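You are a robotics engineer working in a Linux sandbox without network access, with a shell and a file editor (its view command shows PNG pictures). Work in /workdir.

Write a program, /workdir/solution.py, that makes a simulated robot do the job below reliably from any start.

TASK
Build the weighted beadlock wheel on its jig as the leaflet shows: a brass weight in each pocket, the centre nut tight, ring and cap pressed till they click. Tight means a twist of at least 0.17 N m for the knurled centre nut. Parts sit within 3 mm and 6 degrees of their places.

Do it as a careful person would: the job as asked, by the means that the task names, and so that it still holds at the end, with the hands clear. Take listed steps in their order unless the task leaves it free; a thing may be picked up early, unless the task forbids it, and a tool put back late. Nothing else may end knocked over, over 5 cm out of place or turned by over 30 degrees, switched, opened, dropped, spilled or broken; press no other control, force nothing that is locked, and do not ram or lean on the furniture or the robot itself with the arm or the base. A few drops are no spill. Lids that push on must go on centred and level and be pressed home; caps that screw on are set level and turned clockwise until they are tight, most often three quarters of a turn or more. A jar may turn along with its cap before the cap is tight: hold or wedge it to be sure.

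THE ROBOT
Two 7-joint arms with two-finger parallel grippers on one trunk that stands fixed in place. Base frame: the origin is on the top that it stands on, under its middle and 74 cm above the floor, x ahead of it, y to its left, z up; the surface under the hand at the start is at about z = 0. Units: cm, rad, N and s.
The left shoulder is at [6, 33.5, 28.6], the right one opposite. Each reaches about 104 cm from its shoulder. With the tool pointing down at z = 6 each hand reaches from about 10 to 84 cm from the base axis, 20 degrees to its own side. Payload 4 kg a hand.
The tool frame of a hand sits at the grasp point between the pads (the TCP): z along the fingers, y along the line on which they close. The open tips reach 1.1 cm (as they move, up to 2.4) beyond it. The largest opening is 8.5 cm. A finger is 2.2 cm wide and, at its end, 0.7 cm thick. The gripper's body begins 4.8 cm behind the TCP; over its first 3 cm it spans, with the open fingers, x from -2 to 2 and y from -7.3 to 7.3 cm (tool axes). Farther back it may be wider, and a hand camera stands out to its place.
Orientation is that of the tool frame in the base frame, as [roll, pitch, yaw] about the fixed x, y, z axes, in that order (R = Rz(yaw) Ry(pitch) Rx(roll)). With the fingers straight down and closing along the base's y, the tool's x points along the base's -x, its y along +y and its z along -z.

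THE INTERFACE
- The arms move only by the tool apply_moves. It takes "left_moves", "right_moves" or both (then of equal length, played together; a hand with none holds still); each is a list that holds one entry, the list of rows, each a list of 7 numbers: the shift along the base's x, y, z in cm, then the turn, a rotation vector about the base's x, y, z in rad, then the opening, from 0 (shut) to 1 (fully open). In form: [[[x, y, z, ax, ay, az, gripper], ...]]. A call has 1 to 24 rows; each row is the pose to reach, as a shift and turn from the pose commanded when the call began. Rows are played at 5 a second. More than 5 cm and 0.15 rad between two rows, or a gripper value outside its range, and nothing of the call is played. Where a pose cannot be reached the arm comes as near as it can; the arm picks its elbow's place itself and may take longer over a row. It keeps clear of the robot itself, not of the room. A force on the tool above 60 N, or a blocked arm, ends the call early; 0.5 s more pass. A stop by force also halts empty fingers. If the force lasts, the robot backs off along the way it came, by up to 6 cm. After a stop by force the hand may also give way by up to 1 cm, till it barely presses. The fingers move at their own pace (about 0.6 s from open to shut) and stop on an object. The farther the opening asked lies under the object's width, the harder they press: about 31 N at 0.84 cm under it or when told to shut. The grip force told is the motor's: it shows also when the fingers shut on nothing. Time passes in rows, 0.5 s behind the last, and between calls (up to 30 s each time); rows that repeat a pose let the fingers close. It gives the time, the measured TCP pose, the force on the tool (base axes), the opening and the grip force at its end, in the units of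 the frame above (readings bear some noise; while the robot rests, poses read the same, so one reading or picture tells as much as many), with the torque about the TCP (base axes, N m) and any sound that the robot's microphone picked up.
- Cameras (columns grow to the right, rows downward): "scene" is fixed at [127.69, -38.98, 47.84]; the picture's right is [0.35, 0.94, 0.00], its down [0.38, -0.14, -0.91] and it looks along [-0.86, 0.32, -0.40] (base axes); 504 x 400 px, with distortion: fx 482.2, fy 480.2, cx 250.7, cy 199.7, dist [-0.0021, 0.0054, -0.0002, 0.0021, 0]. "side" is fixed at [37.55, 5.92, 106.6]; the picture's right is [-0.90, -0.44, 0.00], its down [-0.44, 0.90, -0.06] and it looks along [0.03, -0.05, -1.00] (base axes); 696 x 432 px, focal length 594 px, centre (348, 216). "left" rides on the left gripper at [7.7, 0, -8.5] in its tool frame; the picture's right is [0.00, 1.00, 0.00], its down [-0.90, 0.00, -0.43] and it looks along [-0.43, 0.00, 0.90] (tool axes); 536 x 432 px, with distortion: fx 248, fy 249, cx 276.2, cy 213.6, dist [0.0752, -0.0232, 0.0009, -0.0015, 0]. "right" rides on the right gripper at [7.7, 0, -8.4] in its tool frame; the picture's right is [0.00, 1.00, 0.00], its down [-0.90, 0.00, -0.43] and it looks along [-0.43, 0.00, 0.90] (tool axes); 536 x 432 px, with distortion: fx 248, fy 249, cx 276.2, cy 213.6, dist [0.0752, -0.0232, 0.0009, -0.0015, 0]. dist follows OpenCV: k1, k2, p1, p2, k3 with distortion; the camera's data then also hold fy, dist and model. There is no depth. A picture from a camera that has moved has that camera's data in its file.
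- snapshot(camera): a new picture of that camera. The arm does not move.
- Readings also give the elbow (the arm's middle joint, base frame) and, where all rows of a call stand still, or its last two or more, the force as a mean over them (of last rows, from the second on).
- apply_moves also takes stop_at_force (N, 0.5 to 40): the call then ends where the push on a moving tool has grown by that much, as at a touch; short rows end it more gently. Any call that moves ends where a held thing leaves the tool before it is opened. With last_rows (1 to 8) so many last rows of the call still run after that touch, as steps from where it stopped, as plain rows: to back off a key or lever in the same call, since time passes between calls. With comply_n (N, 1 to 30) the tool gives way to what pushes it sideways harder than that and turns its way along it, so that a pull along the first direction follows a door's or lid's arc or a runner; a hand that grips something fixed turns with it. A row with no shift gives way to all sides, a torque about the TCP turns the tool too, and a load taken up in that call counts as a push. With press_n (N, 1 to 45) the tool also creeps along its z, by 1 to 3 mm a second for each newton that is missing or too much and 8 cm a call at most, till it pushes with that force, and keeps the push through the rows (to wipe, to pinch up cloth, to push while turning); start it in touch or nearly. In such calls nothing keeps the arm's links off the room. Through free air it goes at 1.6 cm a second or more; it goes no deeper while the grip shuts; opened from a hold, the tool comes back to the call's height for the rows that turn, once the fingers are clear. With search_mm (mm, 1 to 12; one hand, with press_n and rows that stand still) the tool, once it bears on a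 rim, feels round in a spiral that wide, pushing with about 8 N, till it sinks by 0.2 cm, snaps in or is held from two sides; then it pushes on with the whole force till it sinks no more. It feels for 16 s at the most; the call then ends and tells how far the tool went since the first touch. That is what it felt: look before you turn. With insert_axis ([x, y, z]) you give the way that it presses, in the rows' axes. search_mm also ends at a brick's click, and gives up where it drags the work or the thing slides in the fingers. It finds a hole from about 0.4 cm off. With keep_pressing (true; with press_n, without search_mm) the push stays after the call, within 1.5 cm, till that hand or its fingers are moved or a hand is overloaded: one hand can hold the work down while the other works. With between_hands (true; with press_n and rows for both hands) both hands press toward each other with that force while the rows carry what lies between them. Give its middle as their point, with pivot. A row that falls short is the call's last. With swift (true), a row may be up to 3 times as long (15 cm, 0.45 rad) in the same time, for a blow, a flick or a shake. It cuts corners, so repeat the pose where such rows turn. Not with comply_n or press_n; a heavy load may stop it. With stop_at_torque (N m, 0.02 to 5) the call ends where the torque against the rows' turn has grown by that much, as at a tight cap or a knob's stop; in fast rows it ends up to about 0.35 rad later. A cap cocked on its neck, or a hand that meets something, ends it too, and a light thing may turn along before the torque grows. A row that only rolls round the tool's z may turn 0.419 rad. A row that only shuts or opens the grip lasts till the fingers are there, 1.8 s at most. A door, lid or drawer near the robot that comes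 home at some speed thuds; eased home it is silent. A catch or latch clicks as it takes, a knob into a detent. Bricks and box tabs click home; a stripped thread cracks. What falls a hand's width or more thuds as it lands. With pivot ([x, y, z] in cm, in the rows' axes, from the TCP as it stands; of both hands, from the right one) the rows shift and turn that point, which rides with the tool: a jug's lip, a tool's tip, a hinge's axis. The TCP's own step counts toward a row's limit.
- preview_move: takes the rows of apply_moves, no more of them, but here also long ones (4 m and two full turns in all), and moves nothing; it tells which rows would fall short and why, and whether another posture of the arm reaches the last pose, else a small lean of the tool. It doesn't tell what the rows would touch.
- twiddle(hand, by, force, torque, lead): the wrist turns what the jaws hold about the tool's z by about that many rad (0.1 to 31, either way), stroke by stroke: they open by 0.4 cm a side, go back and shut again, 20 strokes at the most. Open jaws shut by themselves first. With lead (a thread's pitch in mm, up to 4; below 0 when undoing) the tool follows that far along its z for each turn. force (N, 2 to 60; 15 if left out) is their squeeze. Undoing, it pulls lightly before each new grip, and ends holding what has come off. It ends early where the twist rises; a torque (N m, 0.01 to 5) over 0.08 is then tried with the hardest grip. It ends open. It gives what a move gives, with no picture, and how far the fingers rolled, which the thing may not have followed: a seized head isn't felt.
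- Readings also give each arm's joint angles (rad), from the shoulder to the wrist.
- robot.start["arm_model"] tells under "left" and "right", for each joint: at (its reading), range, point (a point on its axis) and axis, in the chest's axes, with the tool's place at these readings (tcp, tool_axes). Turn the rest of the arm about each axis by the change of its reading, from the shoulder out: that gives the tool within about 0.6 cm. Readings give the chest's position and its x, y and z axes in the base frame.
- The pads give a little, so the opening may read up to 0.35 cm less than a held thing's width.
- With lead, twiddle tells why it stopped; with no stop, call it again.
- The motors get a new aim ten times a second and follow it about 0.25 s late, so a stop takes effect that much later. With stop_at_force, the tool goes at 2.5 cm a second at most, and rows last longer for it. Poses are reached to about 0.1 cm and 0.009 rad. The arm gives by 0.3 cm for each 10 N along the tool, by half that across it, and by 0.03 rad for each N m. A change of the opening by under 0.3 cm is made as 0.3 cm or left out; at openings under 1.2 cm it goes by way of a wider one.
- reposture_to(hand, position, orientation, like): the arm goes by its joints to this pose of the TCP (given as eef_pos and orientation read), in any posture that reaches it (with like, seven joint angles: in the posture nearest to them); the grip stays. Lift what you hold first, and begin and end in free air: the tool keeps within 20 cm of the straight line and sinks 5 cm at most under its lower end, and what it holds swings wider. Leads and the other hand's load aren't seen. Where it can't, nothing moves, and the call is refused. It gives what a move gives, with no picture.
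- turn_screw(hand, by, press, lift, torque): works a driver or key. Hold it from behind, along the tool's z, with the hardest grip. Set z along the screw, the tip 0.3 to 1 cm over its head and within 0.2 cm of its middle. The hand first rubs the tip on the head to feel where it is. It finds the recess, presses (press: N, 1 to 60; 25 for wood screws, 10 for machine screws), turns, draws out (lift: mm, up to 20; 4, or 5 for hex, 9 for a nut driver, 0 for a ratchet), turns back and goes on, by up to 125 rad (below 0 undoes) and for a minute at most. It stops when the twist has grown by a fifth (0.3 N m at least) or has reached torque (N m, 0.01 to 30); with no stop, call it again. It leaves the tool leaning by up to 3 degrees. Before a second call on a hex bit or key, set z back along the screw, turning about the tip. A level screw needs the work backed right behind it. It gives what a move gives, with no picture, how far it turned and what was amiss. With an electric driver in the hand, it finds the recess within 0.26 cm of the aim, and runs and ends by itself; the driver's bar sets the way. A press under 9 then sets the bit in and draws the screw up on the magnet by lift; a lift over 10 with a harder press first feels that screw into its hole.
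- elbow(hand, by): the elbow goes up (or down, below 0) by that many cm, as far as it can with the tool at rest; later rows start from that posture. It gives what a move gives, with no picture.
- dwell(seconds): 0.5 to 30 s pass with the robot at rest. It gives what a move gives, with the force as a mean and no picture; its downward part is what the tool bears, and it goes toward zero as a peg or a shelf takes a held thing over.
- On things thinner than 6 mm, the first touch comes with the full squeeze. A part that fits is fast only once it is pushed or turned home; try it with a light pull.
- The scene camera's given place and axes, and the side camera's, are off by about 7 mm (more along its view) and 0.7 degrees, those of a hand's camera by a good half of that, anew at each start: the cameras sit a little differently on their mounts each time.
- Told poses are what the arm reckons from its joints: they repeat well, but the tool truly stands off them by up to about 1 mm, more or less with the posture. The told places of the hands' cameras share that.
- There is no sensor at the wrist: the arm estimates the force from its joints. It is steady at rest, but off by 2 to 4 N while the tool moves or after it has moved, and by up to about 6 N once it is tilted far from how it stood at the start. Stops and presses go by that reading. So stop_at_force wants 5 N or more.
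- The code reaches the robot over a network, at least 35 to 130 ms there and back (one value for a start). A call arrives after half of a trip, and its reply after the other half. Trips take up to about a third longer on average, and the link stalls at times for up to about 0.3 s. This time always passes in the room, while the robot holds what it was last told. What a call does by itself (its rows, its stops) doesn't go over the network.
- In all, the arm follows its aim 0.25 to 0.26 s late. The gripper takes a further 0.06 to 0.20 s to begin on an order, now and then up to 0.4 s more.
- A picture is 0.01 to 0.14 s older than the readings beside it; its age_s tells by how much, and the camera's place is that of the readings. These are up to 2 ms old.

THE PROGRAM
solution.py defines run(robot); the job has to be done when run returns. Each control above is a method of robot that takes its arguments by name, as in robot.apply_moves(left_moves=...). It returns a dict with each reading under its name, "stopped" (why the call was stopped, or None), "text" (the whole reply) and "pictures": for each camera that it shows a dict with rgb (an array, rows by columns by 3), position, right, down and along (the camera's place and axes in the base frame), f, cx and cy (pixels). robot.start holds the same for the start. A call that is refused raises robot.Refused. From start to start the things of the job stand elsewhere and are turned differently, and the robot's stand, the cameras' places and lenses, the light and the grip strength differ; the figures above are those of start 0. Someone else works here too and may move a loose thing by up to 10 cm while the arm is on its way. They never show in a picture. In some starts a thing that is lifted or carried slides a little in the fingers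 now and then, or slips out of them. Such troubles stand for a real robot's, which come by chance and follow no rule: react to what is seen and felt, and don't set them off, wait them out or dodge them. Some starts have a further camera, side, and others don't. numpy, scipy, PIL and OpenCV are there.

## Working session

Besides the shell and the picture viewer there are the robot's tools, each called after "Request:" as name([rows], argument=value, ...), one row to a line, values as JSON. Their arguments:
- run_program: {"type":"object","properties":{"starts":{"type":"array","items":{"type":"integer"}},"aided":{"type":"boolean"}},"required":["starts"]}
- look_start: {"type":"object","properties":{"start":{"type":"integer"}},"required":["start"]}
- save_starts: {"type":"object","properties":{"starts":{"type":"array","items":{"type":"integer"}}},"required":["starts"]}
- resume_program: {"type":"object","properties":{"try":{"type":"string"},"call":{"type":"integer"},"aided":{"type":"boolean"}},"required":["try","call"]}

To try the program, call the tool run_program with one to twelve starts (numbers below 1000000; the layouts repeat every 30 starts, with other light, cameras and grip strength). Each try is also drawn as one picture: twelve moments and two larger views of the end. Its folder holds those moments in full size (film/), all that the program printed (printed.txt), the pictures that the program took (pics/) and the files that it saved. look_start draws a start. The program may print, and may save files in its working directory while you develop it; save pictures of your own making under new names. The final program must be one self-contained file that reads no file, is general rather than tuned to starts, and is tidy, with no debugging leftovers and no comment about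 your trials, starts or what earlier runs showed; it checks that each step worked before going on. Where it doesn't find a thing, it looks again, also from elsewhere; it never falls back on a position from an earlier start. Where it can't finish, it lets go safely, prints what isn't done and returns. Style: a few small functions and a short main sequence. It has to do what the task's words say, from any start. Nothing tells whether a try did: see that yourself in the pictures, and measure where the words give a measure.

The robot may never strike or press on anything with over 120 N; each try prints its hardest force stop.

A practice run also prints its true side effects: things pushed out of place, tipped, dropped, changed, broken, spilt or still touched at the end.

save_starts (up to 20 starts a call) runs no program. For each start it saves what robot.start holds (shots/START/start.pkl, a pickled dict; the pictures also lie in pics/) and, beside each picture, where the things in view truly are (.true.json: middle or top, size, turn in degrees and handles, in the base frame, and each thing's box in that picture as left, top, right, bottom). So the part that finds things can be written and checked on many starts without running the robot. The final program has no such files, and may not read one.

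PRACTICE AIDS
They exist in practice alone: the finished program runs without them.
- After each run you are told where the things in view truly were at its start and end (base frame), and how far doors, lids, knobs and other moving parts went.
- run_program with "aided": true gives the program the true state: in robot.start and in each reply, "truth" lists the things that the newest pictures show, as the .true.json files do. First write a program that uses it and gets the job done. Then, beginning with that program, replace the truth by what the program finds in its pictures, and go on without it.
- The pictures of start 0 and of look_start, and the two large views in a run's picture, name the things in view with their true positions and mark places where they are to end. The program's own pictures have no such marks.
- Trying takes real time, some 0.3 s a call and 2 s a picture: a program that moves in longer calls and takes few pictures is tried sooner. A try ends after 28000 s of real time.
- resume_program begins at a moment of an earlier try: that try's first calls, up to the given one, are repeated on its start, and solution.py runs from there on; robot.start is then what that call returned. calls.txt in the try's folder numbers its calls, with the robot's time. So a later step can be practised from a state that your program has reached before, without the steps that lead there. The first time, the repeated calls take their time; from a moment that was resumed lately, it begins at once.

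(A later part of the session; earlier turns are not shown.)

View /workdir/pics/a.png

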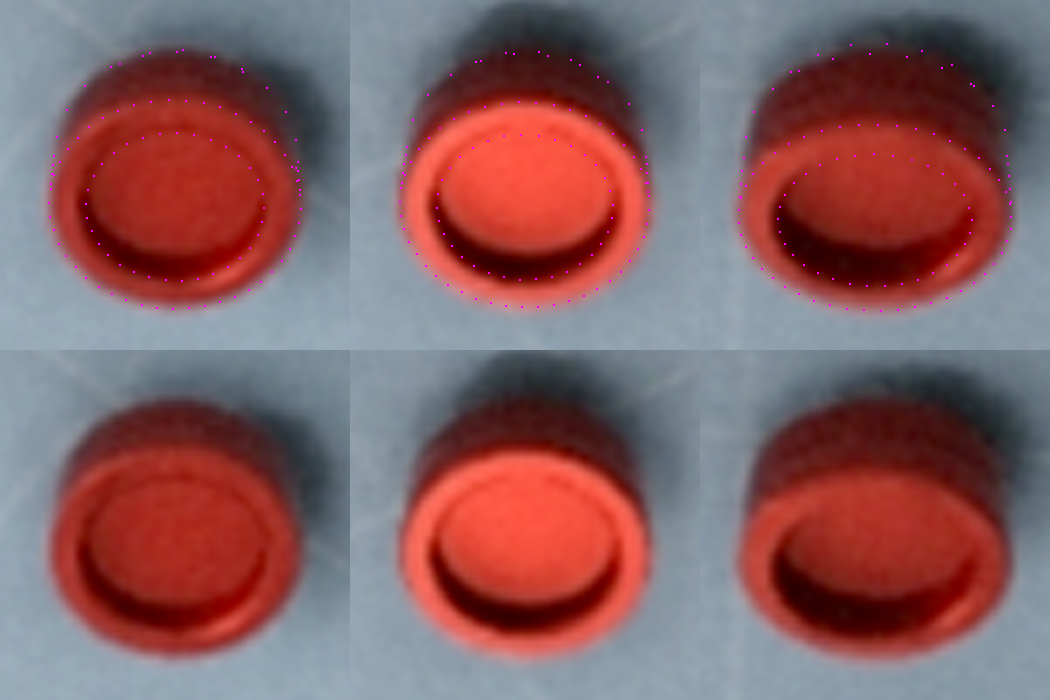

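```bash
cd /workdir && wc -l src/*.py && cat src/a_base.py src/b_view.py
```

```text
  298 src/a_base.py
   88 src/b_view.py
   55 src/c_survey.py
  159 src/d_fit.py
  102 src/e_plan.py
  184 src/f_bench.py
  208 src/g_handle.py
  242 src/h_build.py
 1336 total
"""Builds the weighted beadlock wheel on its jig. Lengths are in cm, angles in rad, forces in N."""
from contextlib import suppress
from dataclasses import dataclass, field
from functools import cache, cached_property
from heapq import heapify, heappop, heappush
from itertools import islice, product

import cv2
import numpy as np
from scipy import ndimage
from scipy.optimize import least_squares
from scipy.spatial.distance import cdist
from scipy.spatial.transform import Rotation

UP = np.array([0.0, 0.0, 1.0])
FULL_OPENING = 8.5
UPPER_ARM, FOREARM, WRIST = 42.1, 31.4, 31.0  # the last from wrist to TCP
CLEAR_ROWS = 245  # picture rows above the fingers
COLOURS = 'mat', 'brass', 'wood', 'red', 'blue', 'dark', 'pale', 'glare'
EDGE = 1.0  # contrast of a faint edge
STATIONS = ((38, -1.0, (-2.0, 0, 2.0)), (38, -0.4, (2.2, 0, -2.2)),  # radius, swing, turns of the wrist
            (38, 0.5, (-2.0, 1.6)), (60, -0.55, (1.6, -1.6)))
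FOUND = 0.17  # the least quality of a fit that counts
SLIDES = np.arange(-40, 41) * 0.03
CELL = 0.25
GRID = np.stack(np.meshgrid(np.arange(-8, 96, CELL), np.arange(-72, 72, CELL), 0, indexing='ij'), -1)[:, :, 0]


@dataclass
class Part:
    colours: tuple      # the colours that it may show
    profile: list       # stacked tubes: inner radius, outer radius, bottom, top
    signs: list         # how it shows from above: colours, height, inner radius, outer radius
    width: float = 0.0  # between the pads
    tip: float = 0.0    # height of the fingertips over its underside
    floor: float = 0.1  # the lowest that a corner of a leaning finger may come
    seat: float = 0.0   # height of its underside in the wheel
    wall: float = 0.0   # how far off its axis it is gripped

    @property
    def radius(self):
        return max(tube[1] for tube in self.profile)

    @property
    def height(self):
        return max(tube[3] for tube in self.profile)


GREY = 'dark', 'pale'
PARTS = {
    'jig': Part(GREY, [(0, 4.8, 0, 0.8), (0, 1.6, 0.8, 3.0)],
                [(GREY, 0.8, 2, 4.5), (GREY, 2.6, 0, 1.5), (('mat',), 0.8, 5.2, 6)]),
    'hub': Part(('blue',), [(0, 0.75, 0, 0.85), (0, 1.2, 0.85, 1.0), (0, 0.67, 1.0, 3.1), (0, 0.36, 3.1, 7.8)],
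                [(('blue',), 0.8, 0, 0.7)], 1.4, 1.3, 1.2, 2.2),
    'disc': Part(('brass',), [(0.77, 2.47, 0.05, 0.69)], [(('brass',), 0.8, 1, 2.3)], 5.0, 0.15, 0.1, 3.3),
    'inner rim': Part(GREY, [(0.7, 2.82, 0.1, 0.36), (0.7, 2.32, 0.36, 1.76)],
                      [(('pale',), 0.8, 2.2, 2.7), (GREY, 1.6, 0, 2.2), (('mat',), 0, 3.5, 4.2)], 4.7, 0.7, 0.5, 4.0),
    'weight': Part(('brass',), [(0, 0.52, 0.03, 2.04), (0, 0.4, 2.04, 2.2)], [(('brass',), 1.6, 0, 0.4)], 1.1, 1.4, 0.1, 4.4),
    'plate': Part(('pale',), [(0.38, 2.3, 0.05, 0.28), (0.38, 0.77, 0.28, 1.1)],
                  [(('pale',), 0, 0.8, 2), (('mat',), 0, 2.6, 3)], 1.6, 0.45, 0.4, 6.6),
    'tyre': Part(GREY, [(2.41, 5.35, 0.03, 3.73)], [(('dark',), 3.8, 2.8, 5.2), (('mat',), 0, 7.5, 8.5)],
                 3.15, 2.75, 1.5, 4.4, 3.77),
    'outer rim': Part(GREY, [(1.92, 2.87, 0.45, 0.82), (1.92, 2.13, 0.82, 1.22), (0.39, 1.08, 0, 1.22)],
                      [(('pale',), 0.8, 2.2, 2.7), (GREY, 0.8, 0, 1), (('mat',), 0, 3.5, 4.2)], 5.7, 0.45, 0.1, 7.8),
    'ring': Part(('red',), [(2.22, 2.83, 0.05, 0.49)], [(('red',), 2.6, 2.2, 2.85)], 5.7, 0.1, 0.1, 8.7),
    'nut': Part(GREY, [(0.4, 1.14, 0.07, 1.08), (0.4, 0.74, 1.08, 1.53)],
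                [(('dark',), 0.8, 0, 1), (('mat',), 0, 2, 2.6)], 2.4, 0.2, 0.1, 9.7),
    'cap': Part(('red',), [(0, 1.13, 0.06, 0.88), (0, 0.97, 0.88, 1.2)],
                [(('red',), 0.8, 0, 1), (('mat',), 0, 2, 2.6)], 2.3, 0.3, 0.1, 10.2),
}
ORDER = 'hub', 'disc', 'inner rim', *['weight'] * 6, 'plate', 'tyre', 'outer rim', 'ring', 'nut', 'cap'
SHAFT_TOP, BLOCK_TOP, REST_TOP = 10.0, 1.2, 2.2


@dataclass(eq=False)
class Thing:
    name: str
    position: np.ndarray  # the middle of its underside
    axis: np.ndarray = field(default_factory=UP.copy)
    quality: float = 0.0

    @property
    def part(self):
        return PARTS[self.name]

    @property
    def middle(self):
        return self.position + self.axis * self.part.height / 2

    @property
    def upright(self):
        return self.axis[2] > 0.99

    @cached_property
    def frame(self):
        return Rotation.align_vectors([self.axis], [UP])[0].as_matrix()


class Failed(Exception):
    """A step did not work; it may be tried again."""


class Dropped(Failed):
    """A part fell, and has to be looked for."""


class Stuck(Exception):
    """The job cannot go on."""


# ---------------------------------------------------------------- geometry

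def wrap(angle):
    return (angle + np.pi) % (2 * np.pi) - np.pi


def heading(angle):
    return np.stack([np.cos(angle), np.sin(angle), 0 * angle], -1)


def at_height(point, z):
    return np.array([point[0], point[1], z], float)


def apart(a, b):
    """Distance as seen from above."""
    return np.linalg.norm(np.asarray(a)[..., :2] - np.asarray(b)[..., :2], axis=-1)


def tool_axes(yaw, tilt=0.0):
    """Fingers down, the camera toward yaw, the wrist leaning toward the camera by tilt."""
    c, s, upright, leaning = np.cos(yaw), np.sin(yaw), np.cos(tilt), np.sin(tilt)
    return np.array([[c * upright, s, -c * leaning], [s * upright, -c, -s * leaning], [-leaning, 0, -upright]])


def backed_off(position, axes, rise):
    return position + axes[:, 2] * rise / axes[2, 2]


def tip_reach(width):
    """How far the fingertips stand beyond the TCP at an opening."""
    return np.sqrt(32.66 - (width / 2 - 0.6) ** 2) - 3.3


# ---------------------------------------------------------------- the arms

class Arm:
    def __init__(self, robot, hand):
        self.robot, self.hand = robot, hand
        self.side = 1 if hand == 'left' else -1
        self.shoulder = np.array([6.0, 33.2 * self.side, 28.6])
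        self.reading = robot.start
        self.asked = min(self.opening, FULL_OPENING)
        self.mount = np.zeros(6)
        self.jig = None   # where this arm's readings have the jig
        self.load = None  # the thing in the fingers, in the tool's frame
        self.sighted = None  # how it showed when it was taken
        self.clicks = 0

    @property
    def position(self):
        return np.array(self.reading[self.hand + '_eef_pos'])

    @property
    def axes(self):
        return Rotation.from_euler('xyz', self.reading[self.hand + '_orientation']).as_matrix()

    @property
    def opening(self):
        return self.reading[self.hand + '_opening']

    @property
    def joints(self):
        return self.reading[self.hand + '_joint angles']

    @property
    def yaw(self):
        return np.arctan2(self.axes[0, 1], -self.axes[1, 1])

    @property
    def tilt(self):
        return np.arcsin(-self.axes[2, 0])

    def outward(self, point):
        return np.arctan2(point[1] - self.shoulder[1], point[0] - self.shoulder[0])

    def station(self, radius, swing, z):
        """A point by its distance from the shoulder and its swing away from the other arm."""
        return at_height(self.shoulder + radius * heading(swing * self.side), z)

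    def drawn_in(self, direction):
        """A pose high over everything on the table."""
        return at_height(self.shoulder + 39 * heading(direction), 35), direction, 0.0

    def told(self, words):
        return words in self.reading['text']

    def play(self, poses, **options):
        """Runs through the poses; tells whether the last one was reached."""
        for first in range(0, len(poses), 24):
            rows = [[*(p - self.position), *Rotation.from_matrix(axes @ self.axes.T).as_rotvec(),
                     self.asked / FULL_OPENING] for p, axes in poses[first:first + 24]]
            self.reading = self.robot.apply_moves(**{self.hand + '_moves': [np.array(rows).tolist()]}, **options)
            self.clicks += self.told('snap')
            if self.load and self.told('left the tool'):
                name, self.load = self.load.name, None
                raise Dropped(f'the {name} slipped out of the fingers')
            if self.reading['stopped'] or self.told('out of reach'):
                return False
        return True

    def line(self, position, axes=None, step=4.0, **options):
        shift = position - self.position
        turn = Rotation.from_matrix((self.axes if axes is None else axes) @ self.axes.T).as_rotvec()
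        rows = int(max(np.linalg.norm(shift) / step, np.linalg.norm(turn) / 0.12)) + 1
        return self.play([(self.position + t * shift, Rotation.from_rotvec(t * turn).as_matrix() @ self.axes)
                          for t in np.arange(1, rows + 1) / rows], **options)

    def route(self, goal, height=0.0, origin=None):
        """Poses that back off to a height, swing the wrist round the shoulder and come in along the fingers.

        Goal and origin are each a position, a yaw and a tilt."""
        def polar(place, yaw, tilt, height):
            place = backed_off(place, tool_axes(yaw, tilt), max(height - place[2], 0))
            wrist = place - WRIST * tool_axes(yaw, tilt)[:, 2]
            return [apart(wrist, self.shoulder), self.outward(wrist), place[2], wrap(yaw - self.outward(wrist)), tilt]

        def pose(radius, swing, z, turn, tilt):
            axes = tool_axes(swing + turn, tilt)
            return at_height(self.shoulder + radius * heading(swing) + WRIST * axes[:, 2], z), axes

        roll = 0 if origin else -self.side * self.joints[6]
        origin = origin or (self.position, self.yaw, self.tilt)
        marks = np.array([polar(*origin, 0), polar(*origin, height), polar(*goal, height), polar(*goal, 0)])
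        marks[:2, 3] = roll + wrap(marks[:2, 3] - roll)
        poses = [pose(*marks[0])]
        for begin, end in zip(marks, marks[1:]):
            d = abs(end - begin)
            length = np.linalg.norm([d[0], d[1] * max(begin[0], end[0]), d[2]])
            length += WRIST * np.hypot(d[4], (d[1] + d[3]) * max(abs(begin[4]), abs(end[4])))
            rows = int(np.ceil(max(length / 3, np.hypot(d[1] + d[3], d[4]) / 0.13)))
            poses += [pose(*mark) for mark in np.linspace(begin, end, rows + 1)[1:]]
        return poses

    def settle(self, position, axes):
        """Goes to a pose nearby as exactly as the arm can."""
        self.line(position, axes)
        for _ in range(2):
            if np.linalg.norm(position - self.position) > 0.04:
                self.line(0.3 * self.position + 0.7 * position, axes)

    def feel(self, position, axes=None, step=0.25):
        """Goes slowly and stops at a touch; tells whether the way was free."""
        return self.line(position, axes, step, stop_at_force=6)

    def press(self, force, rows=8, **options):
        self.play([(self.position, self.axes)] * rows, press_n=force, **options)

    def back_off(self, rise):
        self.line(backed_off(self.position, self.axes, rise), step=2)

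    def rise_to(self, z):
        for _ in range(3):
            if self.position[2] < z - 0.3:
                self.line(at_height(self.position, z), step=1.5)

    def unfold(self):
        """Brings an arm whose shoulder is turned over backward into the usual posture."""
        if self.joints[1] < -0.1 or abs(self.joints[0]) > 1.7:
            self.rise_to(36)
            place = self.station(38, -0.2, 38)
            orientation = Rotation.from_matrix(tool_axes(self.outward(place))).as_euler('xyz')
            self.reading = self.robot.reposture_to(hand=self.hand, position=place.tolist(),
                                                   orientation=orientation.tolist(), like=[0.2, 0.3, 0, 1.3, 0, 1.5, 0])

    @property
    def held(self):
        """The load as it stands in the room."""
        return Thing(self.load.name, self.position + self.axes @ self.load.position, self.axes @ self.load.axis)

    def over(self, point):
        """How far the load stands over a point; the readings leave out that the arm gives under a push."""
        return self.held.position[2] + 0.02 * self.reading[self.hand + '_wrist_force'][2] - point[2]

    def take_in(self, thing):
        self.load = Thing(thing.name, (thing.position - self.position) @ self.axes, thing.axis @ self.axes)

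    def let_go(self, gap=0.9):
        self.load = None
        self.open_to(self.opening + gap)

    def open_to(self, width):
        self.asked = float(np.clip(width, 0, FULL_OPENING))
        self.play([(self.position, self.axes)])

    def look(self):
        return View(self.robot.snapshot(camera=self.hand)['pictures'][self.hand], self)


# ---------------------------------------------------------------- pictures

class View:
    """A hand camera's picture with the place that it was taken from."""

    def __init__(self, picture, arm):
        self.picture, self.arm = picture, arm
        self.rgb, self.known = picture['rgb'], {}
        self.hand = arm.position, arm.axes, arm.opening
        self.correct(arm.mount)

    def correct(self, mount):
        """Applies the shift and turn by which the camera sits off its told place."""
        axes = np.array([self.picture[name] for name in ('right', 'down', 'along')]).T
        self.eye = self.picture['position'] + axes @ mount[:3]
        self.axes = axes @ Rotation.from_rotvec(mount[3:]).as_matrix()
        return self

    def project(self, points):
        lens = self.picture
        local = (points - self.eye) @ self.axes
        x, y = (local[..., i] / np.maximum(local[..., 2], 1e-3) for i in (0, 1))
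        k1, k2, p1, p2, k3 = lens.get('dist', np.zeros(5))
        r2 = np.minimum(x * x + y * y, 2.5)
        gain = 1 + r2 * (k1 + r2 * (k2 + r2 * k3))
        column = lens['f'] * (x * gain + 2 * p1 * x * y + p2 * (r2 + 2 * x * x)) + lens['cx']
        row = lens.get('fy', lens['f']) * (y * gain + p1 * (r2 + 2 * y * y) + 2 * p2 * x * y) + lens['cy']
        return np.clip(np.stack([column, row], -1), -1e4, 1e4)

    def sample(self, image, pixels):
        flat = pixels.reshape(-1, pixels.shape[-2], 2).astype(np.float32)
        values = cv2.remap(np.asarray(image, np.float32), flat, None, cv2.INTER_LINEAR)
        return values.reshape(pixels.shape[:-1] + image.shape[2:])

    def blurred(self, width):
        return cv2.GaussianBlur(self.rgb.astype(np.float32), (0, 0), width)

    @cached_property
    def tone(self):
        return np.sqrt(self.blurred(0.7) + 4)

    @cached_property
    def colours(self):
        """How well each pixel suits each of COLOURS, judged against the blue of the mat."""
        log = np.log(self.blurred(0.6) + 8)
        top = log[:CLEAR_ROWS:3, ::3].reshape(-1, 3)
        top = top[top.mean(1) >= min(4.2, np.median(top.mean(1)))]
        blueness = top[:, 2] - top[:, 0]
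        matlike = abs(blueness - np.percentile(blueness, 85, method='lower')) < 0.1
        r, g, b = np.moveaxis(log - np.median(top[matlike], 0), -1, 0)
        warmth, light = r - b, (r + g + b) / 3
        brass = ramp(g - b - 1.5 * (r - g), 0.03, 0.18) * ramp(warmth, 0.35, 0.6)
        red = ramp(r - g, 0.5, 0.8)
        wood = ramp(warmth, 0.55, 0.75) * (1 - brass) * (1 - red)
        blue = ramp(warmth, -0.25, -0.6)
        mat = ramp(abs(warmth), 0.16, 0.09) * ramp(light, -1.0, -0.7)
        grey = ramp(warmth, 0.6, 0.45) * (1 - blue) * (1 - mat) * (1 - brass)
        glare = ramp(self.rgb.min(-1), 180.0, 220.0) * ramp(self.rgb[..., 0], 235.0, 250.0)
        maps = mat, brass, wood, red, blue, grey * ramp(light, -0.3, -0.6), grey * ramp(light, -0.6, -0.3), glare
        return dict(zip(COLOURS, (m.astype(np.float16) for m in maps)))

    def suits(self, colours):
        """How well each pixel may belong to a thing of these colours; glare may lie on anything."""
        if colours not in self.known:
            suits = sum(self.colours[name].astype(np.float32) for name in colours)
            self.known[colours] = np.maximum(suits, self.colours['glare'])
        return self.known[colours]


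def ramp(values, zero, one):
    return np.clip((values - zero) / (one - zero), 0, 1)


def overlay(views, grid, z):
    """The views' mean opinion on the colour at each grid point, were it at height z."""
    points = (grid + z * UP).astype(np.float32)
    sums, total = dict.fromkeys(COLOURS, 0), 1e-3
    for view in views:
        pixels = view.project(points)
        ray = points - view.eye
        weight = (abs(ray[..., 2]) / 40) * (1600 / (ray * ray).sum(-1)) ** 1.5
        weight *= view.sample(np.ones_like(view.rgb[:CLEAR_ROWS, :, 0]), pixels) > 0.99
        total = total + weight
        for name in COLOURS:
            sums[name] = sums[name] + weight * view.sample(view.colours[name], pixels)
    return {name: (sums[name] / (total + 0.3 * (name != 'mat'))).astype(np.float32) for name in COLOURS}
```

```bash
cd /workdir && cat src/c_survey.py src/d_fit.py
```

```text
# ---------------------------------------------------------------- the table as a whole

def ring_mean(image, inner, outer):
    steps = np.arange(-int(outer / CELL), int(outer / CELL) + 1) * CELL
    radius = np.hypot(*np.meshgrid(steps, steps))
    kernel = ((radius >= inner) & (radius <= outer)).astype(np.float32)
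    return cv2.filter2D(image, -1, kernel / kernel.sum())


def clearing(free):
    """Each cell's distance from the nearest cell that is not free."""
    return ndimage.distance_transform_edt(free) * CELL


def cell(points):
    index = np.rint((np.asarray(points)[..., :2] - GRID[0, 0, :2]) / CELL).astype(int)
    return tuple(np.moveaxis(np.clip(index, 0, np.array(GRID.shape[:2]) - 1), -1, 0))


class Survey:
    """What a set of views from high up shows: the mat, the wood, what stands tall, likely places of parts."""

    def __init__(self, views, heights=(0, 0.8, 1.6, 2.6, 3.8)):
        self.layers = {z: overlay(views, GRID, z) for z in heights}
        self.mat = self.layers[0]['mat'] > 0.3
        robot = (apart(GRID, [0, 0]) < 5.8) | (apart(abs(GRID), [6, 33.2]) < 5.2) | (GRID[..., 0] < -3)
        self.tall = (clearing(clearing(~self.mat) <= 8) < 11.5) & ~self.mat
        self.table = ~self.tall & ~robot

    @property
    def wood(self):
        return self.table & (self.layers[0.8]['wood'] + self.layers[1.6]['wood'] > 0.8)

    def shows_mat(self, place):
        return self.mat[apart(GRID, place) < 8].mean() > 0.4

    def likeness(self, signs):
        score = self.table.astype(np.float32)
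        for colours, z, inner, outer in signs:
            score *= ring_mean(sum(self.layers[z][colour] for colour in colours), inner, outer)
        return score

    def candidates(self, name, count, taken):
        """The likeliest places of a part, away from the things that are accounted for."""
        score, found = self.likeness(PARTS[name].signs), []
        for thing in taken:
            if thing.name != 'jig' or PARTS[name].colours[0] in GREY:
                score[apart(GRID, thing.position) < thing.part.radius + 0.4 * PARTS[name].radius] = 0
        while len(found) < count and score.max() > 0.12:
            best = np.unravel_index(score.argmax(), score.shape)
            found.append(Thing(name, GRID[best] + 2.2 * UP * (name == 'ring'), quality=float(score[best])))
            score[apart(GRID, GRID[best]) < PARTS[name].radius + 1] = 0
        return found


# ---------------------------------------------------------------- fitting a part's shape to close views

def circle(radius, z, spacing):
    count = int(np.clip(2 * np.pi * radius / spacing, 6, 160))
    angles = np.arange(count) * 2 * np.pi / count
    return radius * heading(angles) + z * UP, heading(angles + np.pi / 2)


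def in_sight(thing, view, local):
    """Which points of a thing neither it nor the fingers hide from the camera."""
    eye = (view.eye - thing.position) @ thing.frame
    rays = (eye - local) / np.linalg.norm(eye - local, axis=1, keepdims=True)
    path = local[:, None] + rays[:, None] * np.geomspace(0.1, 7, 45)[:, None]
    radius, z = np.hypot(path[..., 0], path[..., 1]), path[..., 2]
    position, axes, opening = view.hand
    hidden = hand_gap(thing.position + path @ thing.frame.T, position, axes, hand_boxes(opening)[:3]) < -0.02
    for inner, outer, bottom, top in thing.part.profile:
        hidden |= (radius >= inner + 0.02 * (inner > 0)) & (radius < outer - 0.02) & (z > bottom) & (z < top)
    pixels = view.project(thing.position + local @ thing.frame.T)
    return ~hidden.any(1) & (pixels > 4).all(1) & (pixels < np.array(view.rgb.shape[1::-1]) - 5).all(1)


def outline(thing, view):
    """The edges of a thing that a view should show: points from its position, and their normals in the picture."""
    eye = (view.eye - thing.position) @ thing.frame
    lines = []
    for inner, outer, bottom, top in thing.part.profile:
        near, far = (top, bottom) if eye[2] > top else (bottom, top)
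        lines += [circle(outer, near, 0.15), circle(outer, far, 0.3)] + [circle(inner, near, 0.15)] * (inner > 0)
        if np.hypot(*eye[:2]) > 2 * outer:
            z = np.arange(bottom + 0.15, top - 0.1, 0.15)[:, None]
            for turn in np.array([-1, 1]) * np.arccos(outer / np.hypot(*eye[:2])):
                lines.append((outer * heading(np.arctan2(eye[1], eye[0]) + turn) + z * UP, 0 * z + UP))
    local, tangents = map(np.vstack, zip(*lines))
    seen = in_sight(thing, view, local)
    points, tangents = local[seen] @ thing.frame.T, tangents[seen] @ thing.frame.T
    along = view.project(thing.position + points + 0.05 * tangents) - view.project(thing.position + points)
    return points, along[:, ::-1] * [1, -1] / (np.linalg.norm(along, axis=1, keepdims=True) + 1e-9)


def skin(thing, view):
    """Points on the faces of a thing that a view should show, from its position."""
    local = np.vstack([circle(radius, z, 0.4)[0] for inner, outer, bottom, top in thing.part.profile
                       for radius, z in [*product([(inner + outer) / 2], (bottom, top)), (outer, (bottom + top) / 2)]])
    return local[in_sight(thing, view, local)] @ thing.frame.T


def contrast(view, pixels, normals):
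    """How much more the picture changes across an edge than along it."""
    def change(step):
        return np.linalg.norm(view.sample(view.tone, pixels + step) - view.sample(view.tone, pixels - step), axis=-1)
    return np.maximum(change(normals) - change(normals[..., ::-1] * [1, -1]), 0)


def nearest_edges(view, points, normals, reach):
    """For each point the strongest edge within reach pixels, and its strength."""
    steps = np.arange(-reach, reach + 0.01, 0.25)
    pixels = view.project(points)
    strength = contrast(view, pixels[:, None] + normals[:, None] * steps[:, None], normals[:, None])
    strength = ndimage.gaussian_filter1d(strength, 1.5, axis=1)
    peak = np.clip(strength.argmax(1), 1, len(steps) - 2)
    before, top, after = (strength[np.arange(len(peak)), peak + i] for i in (-1, 0, 1))
    offset = steps[peak] + 0.125 * np.clip((after - before) / (2 * top - before - after + 1e-9), -2, 2)
    return pixels + normals * offset[:, None], top * (top >= np.maximum(before, after))


def match(thing, views, shifts):
    """How well edges and colour agree with the views, for each of some shifts of a thing."""
    edges, hues = [np.zeros((len(shifts), 1))], [np.zeros((len(shifts), 1))]
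    origins = (thing.position + shifts)[:, None]
    for view in views:
        (points, normals), faces = outline(thing, view), skin(thing, view)
        if len(points) and len(faces):
            strength = contrast(view, view.project(origins + points), normals)
            edges.append(strength / (strength + EDGE))
            hues.append(view.sample(view.suits(thing.part.colours), view.project(origins + faces)))
    return np.hstack(edges).mean(1) * np.hstack(hues).mean(1)


def sweep(thing, views, steps, span):
    """The best fitting pose on a grid of shifts round a thing."""
    counts = [np.arange(-int(s / 0.12), int(s / 0.12) + 1) * 0.12 for s in span]
    shifts = np.stack(np.meshgrid(*counts), -1).reshape(-1, len(span)) @ np.array(steps)
    score = match(thing, views, shifts)
    return Thing(thing.name, thing.position + shifts[score.argmax()], thing.axis, score.max())


def refine(thing, views, shifts, turns=()):
    """Draws a thing's outline onto the edges nearby, by the given shifts and turns about its middle."""
    shifts, turns = np.reshape(shifts, (-1, 3)), np.reshape(turns, (-1, 3))

    def moved(x, points):
        turn = Rotation.from_rotvec(x[len(shifts):] @ turns / 2)
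        return thing.middle + x[:len(shifts)] @ shifts + turn.apply(points - thing.middle)

    def errors(x):
        return np.concatenate([x] + [((view.project(moved(x, points)) - pixels) * normals).sum(1) * trust
                                     for view, points, normals, pixels, trust in pairs])

    for reach in (2.5, 1.5, 1.5):
        pairs = []
        for view in views:
            points, normals = outline(thing, view)
            if len(points):
                pixels, strength = nearest_edges(view, thing.position + points, normals, reach)
                pairs.append((view, thing.position + points, normals, pixels, strength / (strength + EDGE)))
        x = least_squares(errors, np.zeros(len(shifts) + len(turns)), loss='soft_l1', f_scale=0.2).x
        position, ahead = moved(x, np.array([thing.position, thing.position + thing.axis]))
        thing = Thing(thing.name, position, ahead - position)
    thing.quality = match(thing, views, np.zeros((1, 3)))[0]
    return thing


def lying(thing, direction):
    """A weight or the hub on its side, round the same middle."""
    if thing.name == 'hub':
        axis = np.cos(0.115) * heading(direction) - np.sin(0.115) * UP
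        return Thing('hub', at_height(thing.position, 1.32) - 1.2 * axis * [1, 1, 0], axis)
    return Thing(thing.name, at_height(thing.middle, 0.55) - 1.1 * heading(direction), heading(direction))


def recognise(guess, views, jig):
    """The part and pose that best explain close views of a place."""
    names = ['inner rim', 'outer rim'] if guess.name.endswith('rim') else [guess.name]
    levels = {'weight': [0, 0.8, BLOCK_TOP], 'ring': [0, REST_TOP]}.get(guess.name, [0])
    levels += [0.8] * bool(guess.name != 'weight' and apart(guess.position, jig) < 5.5)
    starts = [Thing(name, at_height(guess.position, z)) for name in names for z in levels]
    if guess.name in ('weight', 'hub'):
        starts += [lying(guess, direction) for direction in np.arange(0, 6.2, np.pi / 12)]
    thing = max((sweep(start, views, np.eye(3)[:2], (1.2, 1.2)) for start in starts), key=lambda t: t.quality)
    if thing.upright:
        return refine(thing, views, np.eye(3)[:2])
    return refine(thing, views, np.eye(3)[:2], UP)


def calibrate(arm, views, jig):
    """Finds how the hand's camera sits, and where this arm has the jig, from the far rim of the jig's base."""
    rim, tangents = circle(4.82, 0.6, 0.25)

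    def errors(x):
        return np.concatenate([x[:3] * 0.75, x[3:6] * 40] + [
            ((view.correct(x[:6]).project(at_height(x[6:], 0) + points) - pixels) * normals).sum(1)
            for view, points, normals, pixels in pairs])

    x = np.r_[arm.mount, jig[:2]]
    for reach in (16, 10, 6, 3, 2):
        pairs, centre = [], at_height(x[6:], 0)
        for view in views:
            pixels = view.correct(x[:6]).project(centre + rim)
            normals = (view.project(centre + rim + 0.05 * tangents) - pixels)[:, ::-1] * [1, -1]
            normals /= np.linalg.norm(normals, axis=1, keepdims=True) + 1e-9
            pixels, strength = nearest_edges(view, centre + rim, normals, reach)
            use = (strength > EDGE / 2) & (((view.eye - centre - rim) * rim)[:, :2].sum(1) < 0)
            use &= in_sight(Thing('jig', centre), view, rim + 0.2 * UP)
            pairs.append((view, rim[use], normals[use], pixels[use]))
        x = least_squares(errors, x, loss='soft_l1', f_scale=0.3, x_scale=[1, 1, 1, 0.05, 0.05, 0.05, 1, 1]).x
    return x[:6], at_height(x[6:], 0), np.median(abs(errors(x)))
```

```bash
cd /workdir && cat src/e_plan.py src/f_bench.py
```

```text
# ---------------------------------------------------------------- keeping clear

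def hand_boxes(opening):
    """The hand as boxes that run on backward from their ends: x from, x to, |y| from, |y| to, z of the end."""
    half, tip = opening / 2, tip_reach(opening)
    return [(-1.1, 1.1, half, half + 0.7, tip), (-1.1, 1.1, half, half + 1.3, tip - 0.6),
            (-2, 2, half, half + 3, tip - 3.7), (-2, 2, 0, 7.3, -4.8), (-4.6, 4.6, 0, 4.6, -7.8),
            (0, 10, 0, 2.5, -6.5), (-6.5, 0, 0, 3, -12), (-9, 9, 0, 4.6, -17)]


def hand_gap(points, position, axes, boxes):
    x, y, z = np.moveaxis((points - position) @ axes, -1, 0)
    gaps = []
    for back, front, inner, outer, end in boxes:
        out = np.array([np.maximum(back - x, x - front), np.maximum(inner - abs(y), abs(y) - outer), z - end])
        gaps.append(np.linalg.norm(np.maximum(out, 0), axis=0) + np.minimum(out.max(0), 0))
    return np.min(gaps, 0)


def balls(points, radius):
    return np.c_[points, np.full(len(points), radius)]


def balls_of(thing):
    """A thing as small balls: x, y, z, radius."""
    local = np.vstack([circle(radius, z, 0.3)[0] for inner, outer, bottom, top in thing.part.profile
                       for radius, z in [(r, top) for r in np.arange(outer, inner, -0.8)]
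                       + [(outer, z) for z in np.arange(bottom, top, 0.7)]])
    return balls(thing.position + local @ thing.frame.T, 0)


def robot_balls():
    """The mast with its foot and plate, and the two arms' columns."""
    foot = np.vstack([circle(4.2, z, 0.6)[0] for z in (1, 2, 3.2)] + [circle(3.3, z, 0.6)[0] for z in (5, 7)])
    plate = np.array([[x, y, 9.5] for x in np.arange(-9, 6.6, 0.7) for y in np.linspace(-1.8, 1.8, 7)])
    pole = np.linspace([0, 0, 10], [-15, 0, 70], 40)
    columns = np.vstack([np.linspace([6, y, 0], [6, y, 22], 15) for y in (-33.2, 33.2)])
    return np.vstack([balls(foot, 1), balls(plate, 1.3), balls(pole, 2), balls(columns, 4.9)])


def scenery_balls(survey, jig):
    """The wooden pieces, and what stands tall as a slope that rises away from the jig like the leaflet."""
    cells = GRID[::4, ::4][survey.tall[::4, ::4]]
    toward = (jig - cells) / np.linalg.norm(jig - cells, axis=1, keepdims=True)
    depth = sum(survey.tall[cell(cells + toward * step)] for step in range(16))
    pieces, count = ndimage.label(ndimage.binary_fill_holes(survey.wood))
    broad = ndimage.maximum(clearing(pieces > 0), pieces, np.arange(count + 1)) > 3.1
    tops = GRID + np.where(broad[pieces], BLOCK_TOP, REST_TOP)[..., None] * UP
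    wood = tops[::2, ::2][ndimage.binary_opening(pieces > 0, iterations=2)[::2, ::2]]
    return np.vstack([balls(cells + 1.7 * depth[:, None] * UP, 0.5), balls(wood - 0.3 * UP, 0.3)])


def links(arm, position, axes):
    """Shoulder, elbow and wrist for a pose of the hand, and how far the arm is from the end of its easy reach."""
    wrist = position - WRIST * axes[:, 2]
    span = np.linalg.norm(wrist - arm.shoulder)
    along, hinge = (wrist - arm.shoulder) / span, heading(arm.outward(wrist) + np.pi / 2)
    share = min((UPPER_ARM ** 2 - FOREARM ** 2 + span ** 2) / (2 * span), UPPER_ARM)
    elbow = arm.shoulder + share * along + np.sqrt(UPPER_ARM ** 2 - share ** 2) * np.cross(along, hinge)
    ahead = (elbow - arm.shoulder) @ heading(arm.outward(wrist))
    bend = np.cross(wrist - elbow, axes[:, 2])
    twist = np.arctan2(np.linalg.norm(np.cross(bend, hinge)), bend @ hinge)
    roll = np.arctan2(bend @ axes[:, 0], -bend @ axes[:, 1])
    ease = apart(wrist, arm.shoulder) - 25.6, 71.5 - span, ahead / 2 - 3, 3.3 * (1.15 - twist), 1.25 * (2.5 - abs(roll))
    return (arm.shoulder, elbow, wrist), min(ease)


def link_points(joints):
    return np.vstack([np.linspace(a, b, 9)[1:] for a, b in zip(joints, joints[1:])])


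def room(arm, position, axes, opening, obstacles, load=None, slack=0.0):
    """The least gap that hand, load and arm leave to table and obstacles, up to 3 cm; -9 if out of reach."""
    (joints, ease), boxes = links(arm, position, axes), hand_boxes(opening)
    if ease < -slack:
        return -9.0
    near = obstacles[apart(obstacles, position - 8 * axes[:, 2]) < 20]
    high = obstacles[(obstacles[:, 2] > 15) & (apart(obstacles, arm.shoulder) > 1)][::2]
    gaps = [hand_gap(near[:, :3], position, axes, boxes) - near[:, 3],
            cdist(link_points(joints), high[:, :3]) - high[:, 3] - 5,
            [2 * (position[2] + axes[2] @ [x, 0, box[4]]) - 0.3 for box in boxes[2:] for x in box[:2]]]
    if load:
        body = balls_of(Thing(load.name, position + axes @ load.position, axes @ load.axis))[::5]
        gaps.append(cdist(body[:, :3], near[:, :3]) - near[:, 3])
    return min(np.min(gap, initial=3) for gap in gaps)



def clear_route(arm, goal, obstacles, opening, origin=None):
    """The lowest route that keeps clear, but for where it leaves or nears a tight place; None if there is none."""
    def gap(pose):
        return room(arm, *pose, opening, obstacles, arm.load, slack)

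    routes = [arm.route(goal, height, origin) for height in (0, 9, 12, 15, 19, 23, 28, 35)]
    slack = max(1, 0.3 - links(arm, *routes[0][0])[1])
    first, last = gap(routes[0][0]), gap(routes[0][-1])
    for margin, poses in product((1.4, 0.8), routes):
        rising = 0.2 * np.arange(len(poses)) - 0.3
        needed = np.minimum(np.minimum(first + rising, last + rising[::-1]), margin)
        if all(gap(poses[i]) > needed[i] for i in np.argsort(np.arange(len(poses)) * 0.618 % 1)):
            return poses

# ---------------------------------------------------------------- the bench

class Bench:
    """The two arms and what is known of the table."""

    def __init__(self, robot):
        self.arms = [Arm(robot, 'left'), Arm(robot, 'right')]
        self.active, self.refused = self.arms[1], robot.Refused
        self.survey, self.jig, self.scenery = None, None, robot_balls()
        self.loose, self.built = [], []
        self.pockets, self.filled = np.arange(6) * np.pi / 3, np.zeros(6, bool)  # directions, and which hold a weight

    def other(self, arm):
        return self.arms[arm is self.arms[0]]

    def serves_jig(self, arm):
        return 27.5 < apart(arm.shoulder, self.jig) < 66

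    def wanted(self, name):
        return ORDER.count(name) - sum(thing.name == name for thing in self.built)

    def missing(self):
        return [name for name in dict.fromkeys(ORDER) if self.wanted(name) > 0]

    def parking(self, arm):
        """Out to the side where the mat goes on; else a wall may be there, and the arm points ahead."""
        return arm.drawn_in(0.7 * arm.side * bool(self.survey and self.survey.shows_mat(arm.station(34, 0.8, 0))))

    def obstacles(self, arm, but=()):
        idle = self.other(arm)
        place, yaw, _ = self.parking(idle)
        joints = *links(idle, place, tool_axes(yaw))[0], place + 3 * UP
        return np.vstack([self.scenery, balls(link_points(joints), 6)]
                         + [balls_of(thing) for thing in self.loose + self.built if thing not in but])

    def way(self, arm, *goal):
        """Poses that lead to a goal, if need be by stops with the hand upright or drawn in high; None if none do."""
        obstacles, opening = self.obstacles(arm), max(arm.opening, arm.asked)
        stops = [None, (at_height(arm.position, 14), arm.yaw, 0), arm.drawn_in(arm.outward(arm.position)),
                 arm.drawn_in(arm.outward(goal[0])), (at_height(goal[0], 14), goal[1], 0), goal]

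        @cache
        def way_to(stop):
            position, yaw, tilt = stops[stop]
            if room(arm, position, tool_axes(yaw, tilt), opening, obstacles, arm.load, slack=1) > 0:
                for before in range(stop):
                    begin = way_to(before) if before else []
                    if begin is not None and (end := clear_route(arm, stops[stop], obstacles, opening, stops[before])):
                        return begin + end
        return way_to(len(stops) - 1)

    def swing(self, arm, position, yaw, tilt):
        poses = self.way(arm, position, yaw, tilt)
        if not poses or not arm.play(poses[1:]):
            raise Failed(f'the {arm.hand} arm found no way to {position.round()}')

    def park(self, arm):
        if np.linalg.norm(arm.position - self.parking(arm)[0]) > 2:
            arm.asked = 4.0
            self.swing(arm, *self.parking(arm))

    def travel(self, arm, position, yaw, tilt=0.0):
        self.park(self.other(arm))
        self.active = arm
        self.swing(arm, position, yaw, tilt)

    def overview(self, shift=0.0):
        """Views from high up, farther out only where the nearer ones show the mat."""
        views = []
        for arm in self.active, self.other(self.active):
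            for radius, swing, turns in STATIONS:
                place = arm.station(radius, swing, 33)
                if len(turns) == 3 or Survey(views, heights=[0]).shows_mat(place):
                    for turn in turns:
                        self.travel(arm, place, arm.outward(place) + turn + shift)
                        views.append(arm.look())
        return views

    def take_stock(self, views):
        self.survey = Survey(views)
        if self.jig is None:
            self.jig = self.survey.candidates('jig', 1, [])[0].position
            self.built = [Thing('jig', self.jig)]
        self.scenery = np.vstack([robot_balls(), scenery_balls(self.survey, self.jig)])
        self.loose = []
        for name in 'tyre', 'hub', 'disc', 'ring', 'cap', 'plate', 'inner rim', 'outer rim', 'nut', 'weight':
            self.loose += self.survey.candidates(name, self.wanted(name), self.loose + self.built)

    def calibrate(self, arm):
        obstacles, views = self.obstacles(arm), []
        for turn in (-2.2, -0.75, 0.75, 2.2):
            yaw = arm.outward(self.jig) + turn
            for back, aside, z in ((0, 0, 11), (6, 5 * np.sign(turn), 15)):
                places = [self.jig + tool_axes(yaw) @ [-back, -aside, -z - more] + away * heading(yaw - turn)
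                          for more in (0, 3, 6, 10) for away in (0, 3, 6, 9)]
                for place in [p for p in places if room(arm, p, tool_axes(yaw), arm.opening, obstacles) > 1.5][:1]:
                    self.travel(arm, place, yaw)
                    views.append(arm.look())
        arm.mount, arm.jig, error = calibrate(arm, views, self.jig)
        if error > 0.5:
            raise Failed('the jig was not found')

    def prepare(self):
        """Surveys the table and calibrates both hand cameras on the jig."""
        for arm in sorted(self.arms, key=lambda arm: -arm.side * arm.position[1]):
            arm.asked = 4.0
            arm.unfold()
            arm.play(arm.route(self.parking(arm), height=33))
        views = self.overview()
        self.take_stock(views)
        for arm in self.active, self.other(self.active):
            self.calibrate(arm)
        self.jig = self.built[0].position = self.active.jig
        self.take_stock([view.correct(view.arm.mount) for view in views])

    def viewpoint(self, thing, arms, turn):
        """A free pose from which a thing shows well, the wrist turned about as asked."""
        options = [(6 * abs(tilt) + 0.3 * distance + 2 * abs(t - turn) + self.bother(arm, thing),
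                    arm, arm.outward(thing.position) + t, tilt, distance)
                   for arm in arms for t in np.arange(-2.4, 2.5, 0.3) for tilt in (0, -0.25, 0.25, -0.5, 0.5)
                   for distance in (6, 10, 14, 19, 25)]
        obstacles = {arm: self.obstacles(arm) for arm in arms}
        for _, arm, yaw, tilt, distance in sorted(options, key=lambda option: option[0]):
            axes = tool_axes(yaw, tilt)
            place = at_height(thing.middle, 3) - axes @ [1, 0, distance]
            if room(arm, place, axes, 4, obstacles[arm]) > 1.5 and self.way(arm, place, yaw, tilt):
                return arm, place, yaw, tilt
        raise Failed(f'the {thing.name} is out of reach')

    def bother(self, arm, thing):
        """A cost for changing arms and for reaching over to the other arm's side."""
        return 0.5 * (arm is not self.active) + 0.1 * max(-arm.side * thing.position[1] - 12, 0)

    def close_views(self, thing):
        arm, views = self.viewpoint(thing, self.arms, 0)[0], []
        for turn in (-1.2, 1.2) if wrap(arm.yaw - arm.outward(arm.position)) < 0 else (1.2, -1.2):
            arm.asked = 4.0
            self.travel(*self.viewpoint(thing, [arm], turn))
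            views.append(arm.look())
        return views

    def inspect(self, guess):
        """Looks closely at a likely place, and corrects what is known of it and of its neighbours."""
        views = self.close_views(guess)
        thing = recognise(guess, views, self.jig)
        self.loose.remove(guess)
        for i, other in enumerate(self.loose):
            if other.name == thing.name != guess.name:
                self.loose[i] = Thing(guess.name, other.position)
            elif apart(other.position, guess.position) < 6 + other.part.radius:
                better = recognise(other, views, self.jig)
                self.loose[i] = better if better.quality > FOUND and better.name == other.name else other
        if thing.quality < FOUND:
            return None
        self.loose.append(thing)
        if thing.name == 'disc' and not self.weights_on(thing):
            weight = sweep(Thing('weight', thing.position + 0.7 * UP), views, np.eye(3)[:2], (2.4, 2.4))
            weight = refine(weight, views, np.eye(3)[:2])
            self.loose += [weight] * bool(weight.quality > 0.3)
        return thing

    def weights_on(self, thing, margin=0.0):
        return [other for other in self.loose
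                if other.name == 'weight' and apart(other.middle, thing.position) < thing.part.radius + margin]

    def awkwardness(self, thing):
        """Things by the mast and things on their sides are left till there is more room."""
        return 9 * max(16 - apart(thing.position, [0, 0]), 0) + 99 * (not thing.upright) + self.bother(self.active, thing) \
            - self.active.side * thing.position[1]

    def find(self, name):
        """A part's exact pose; where it is not at its likely places, the table is surveyed again."""
        spare = []
        for shift in (0.3, -0.3, 0.15, None):
            while (guesses := [thing for thing in self.loose if thing.name == name]) or spare:
                if not guesses:
                    self.loose.append(spare.pop(0))
                elif (thing := self.inspect(min(guesses, key=self.awkwardness))) and thing.name == name:
                    return thing
            if shift:
                self.take_stock(self.overview(shift))
                spare = self.survey.candidates(name, 2, self.loose + self.built)
        raise Stuck(f'the {name} was not found')
```

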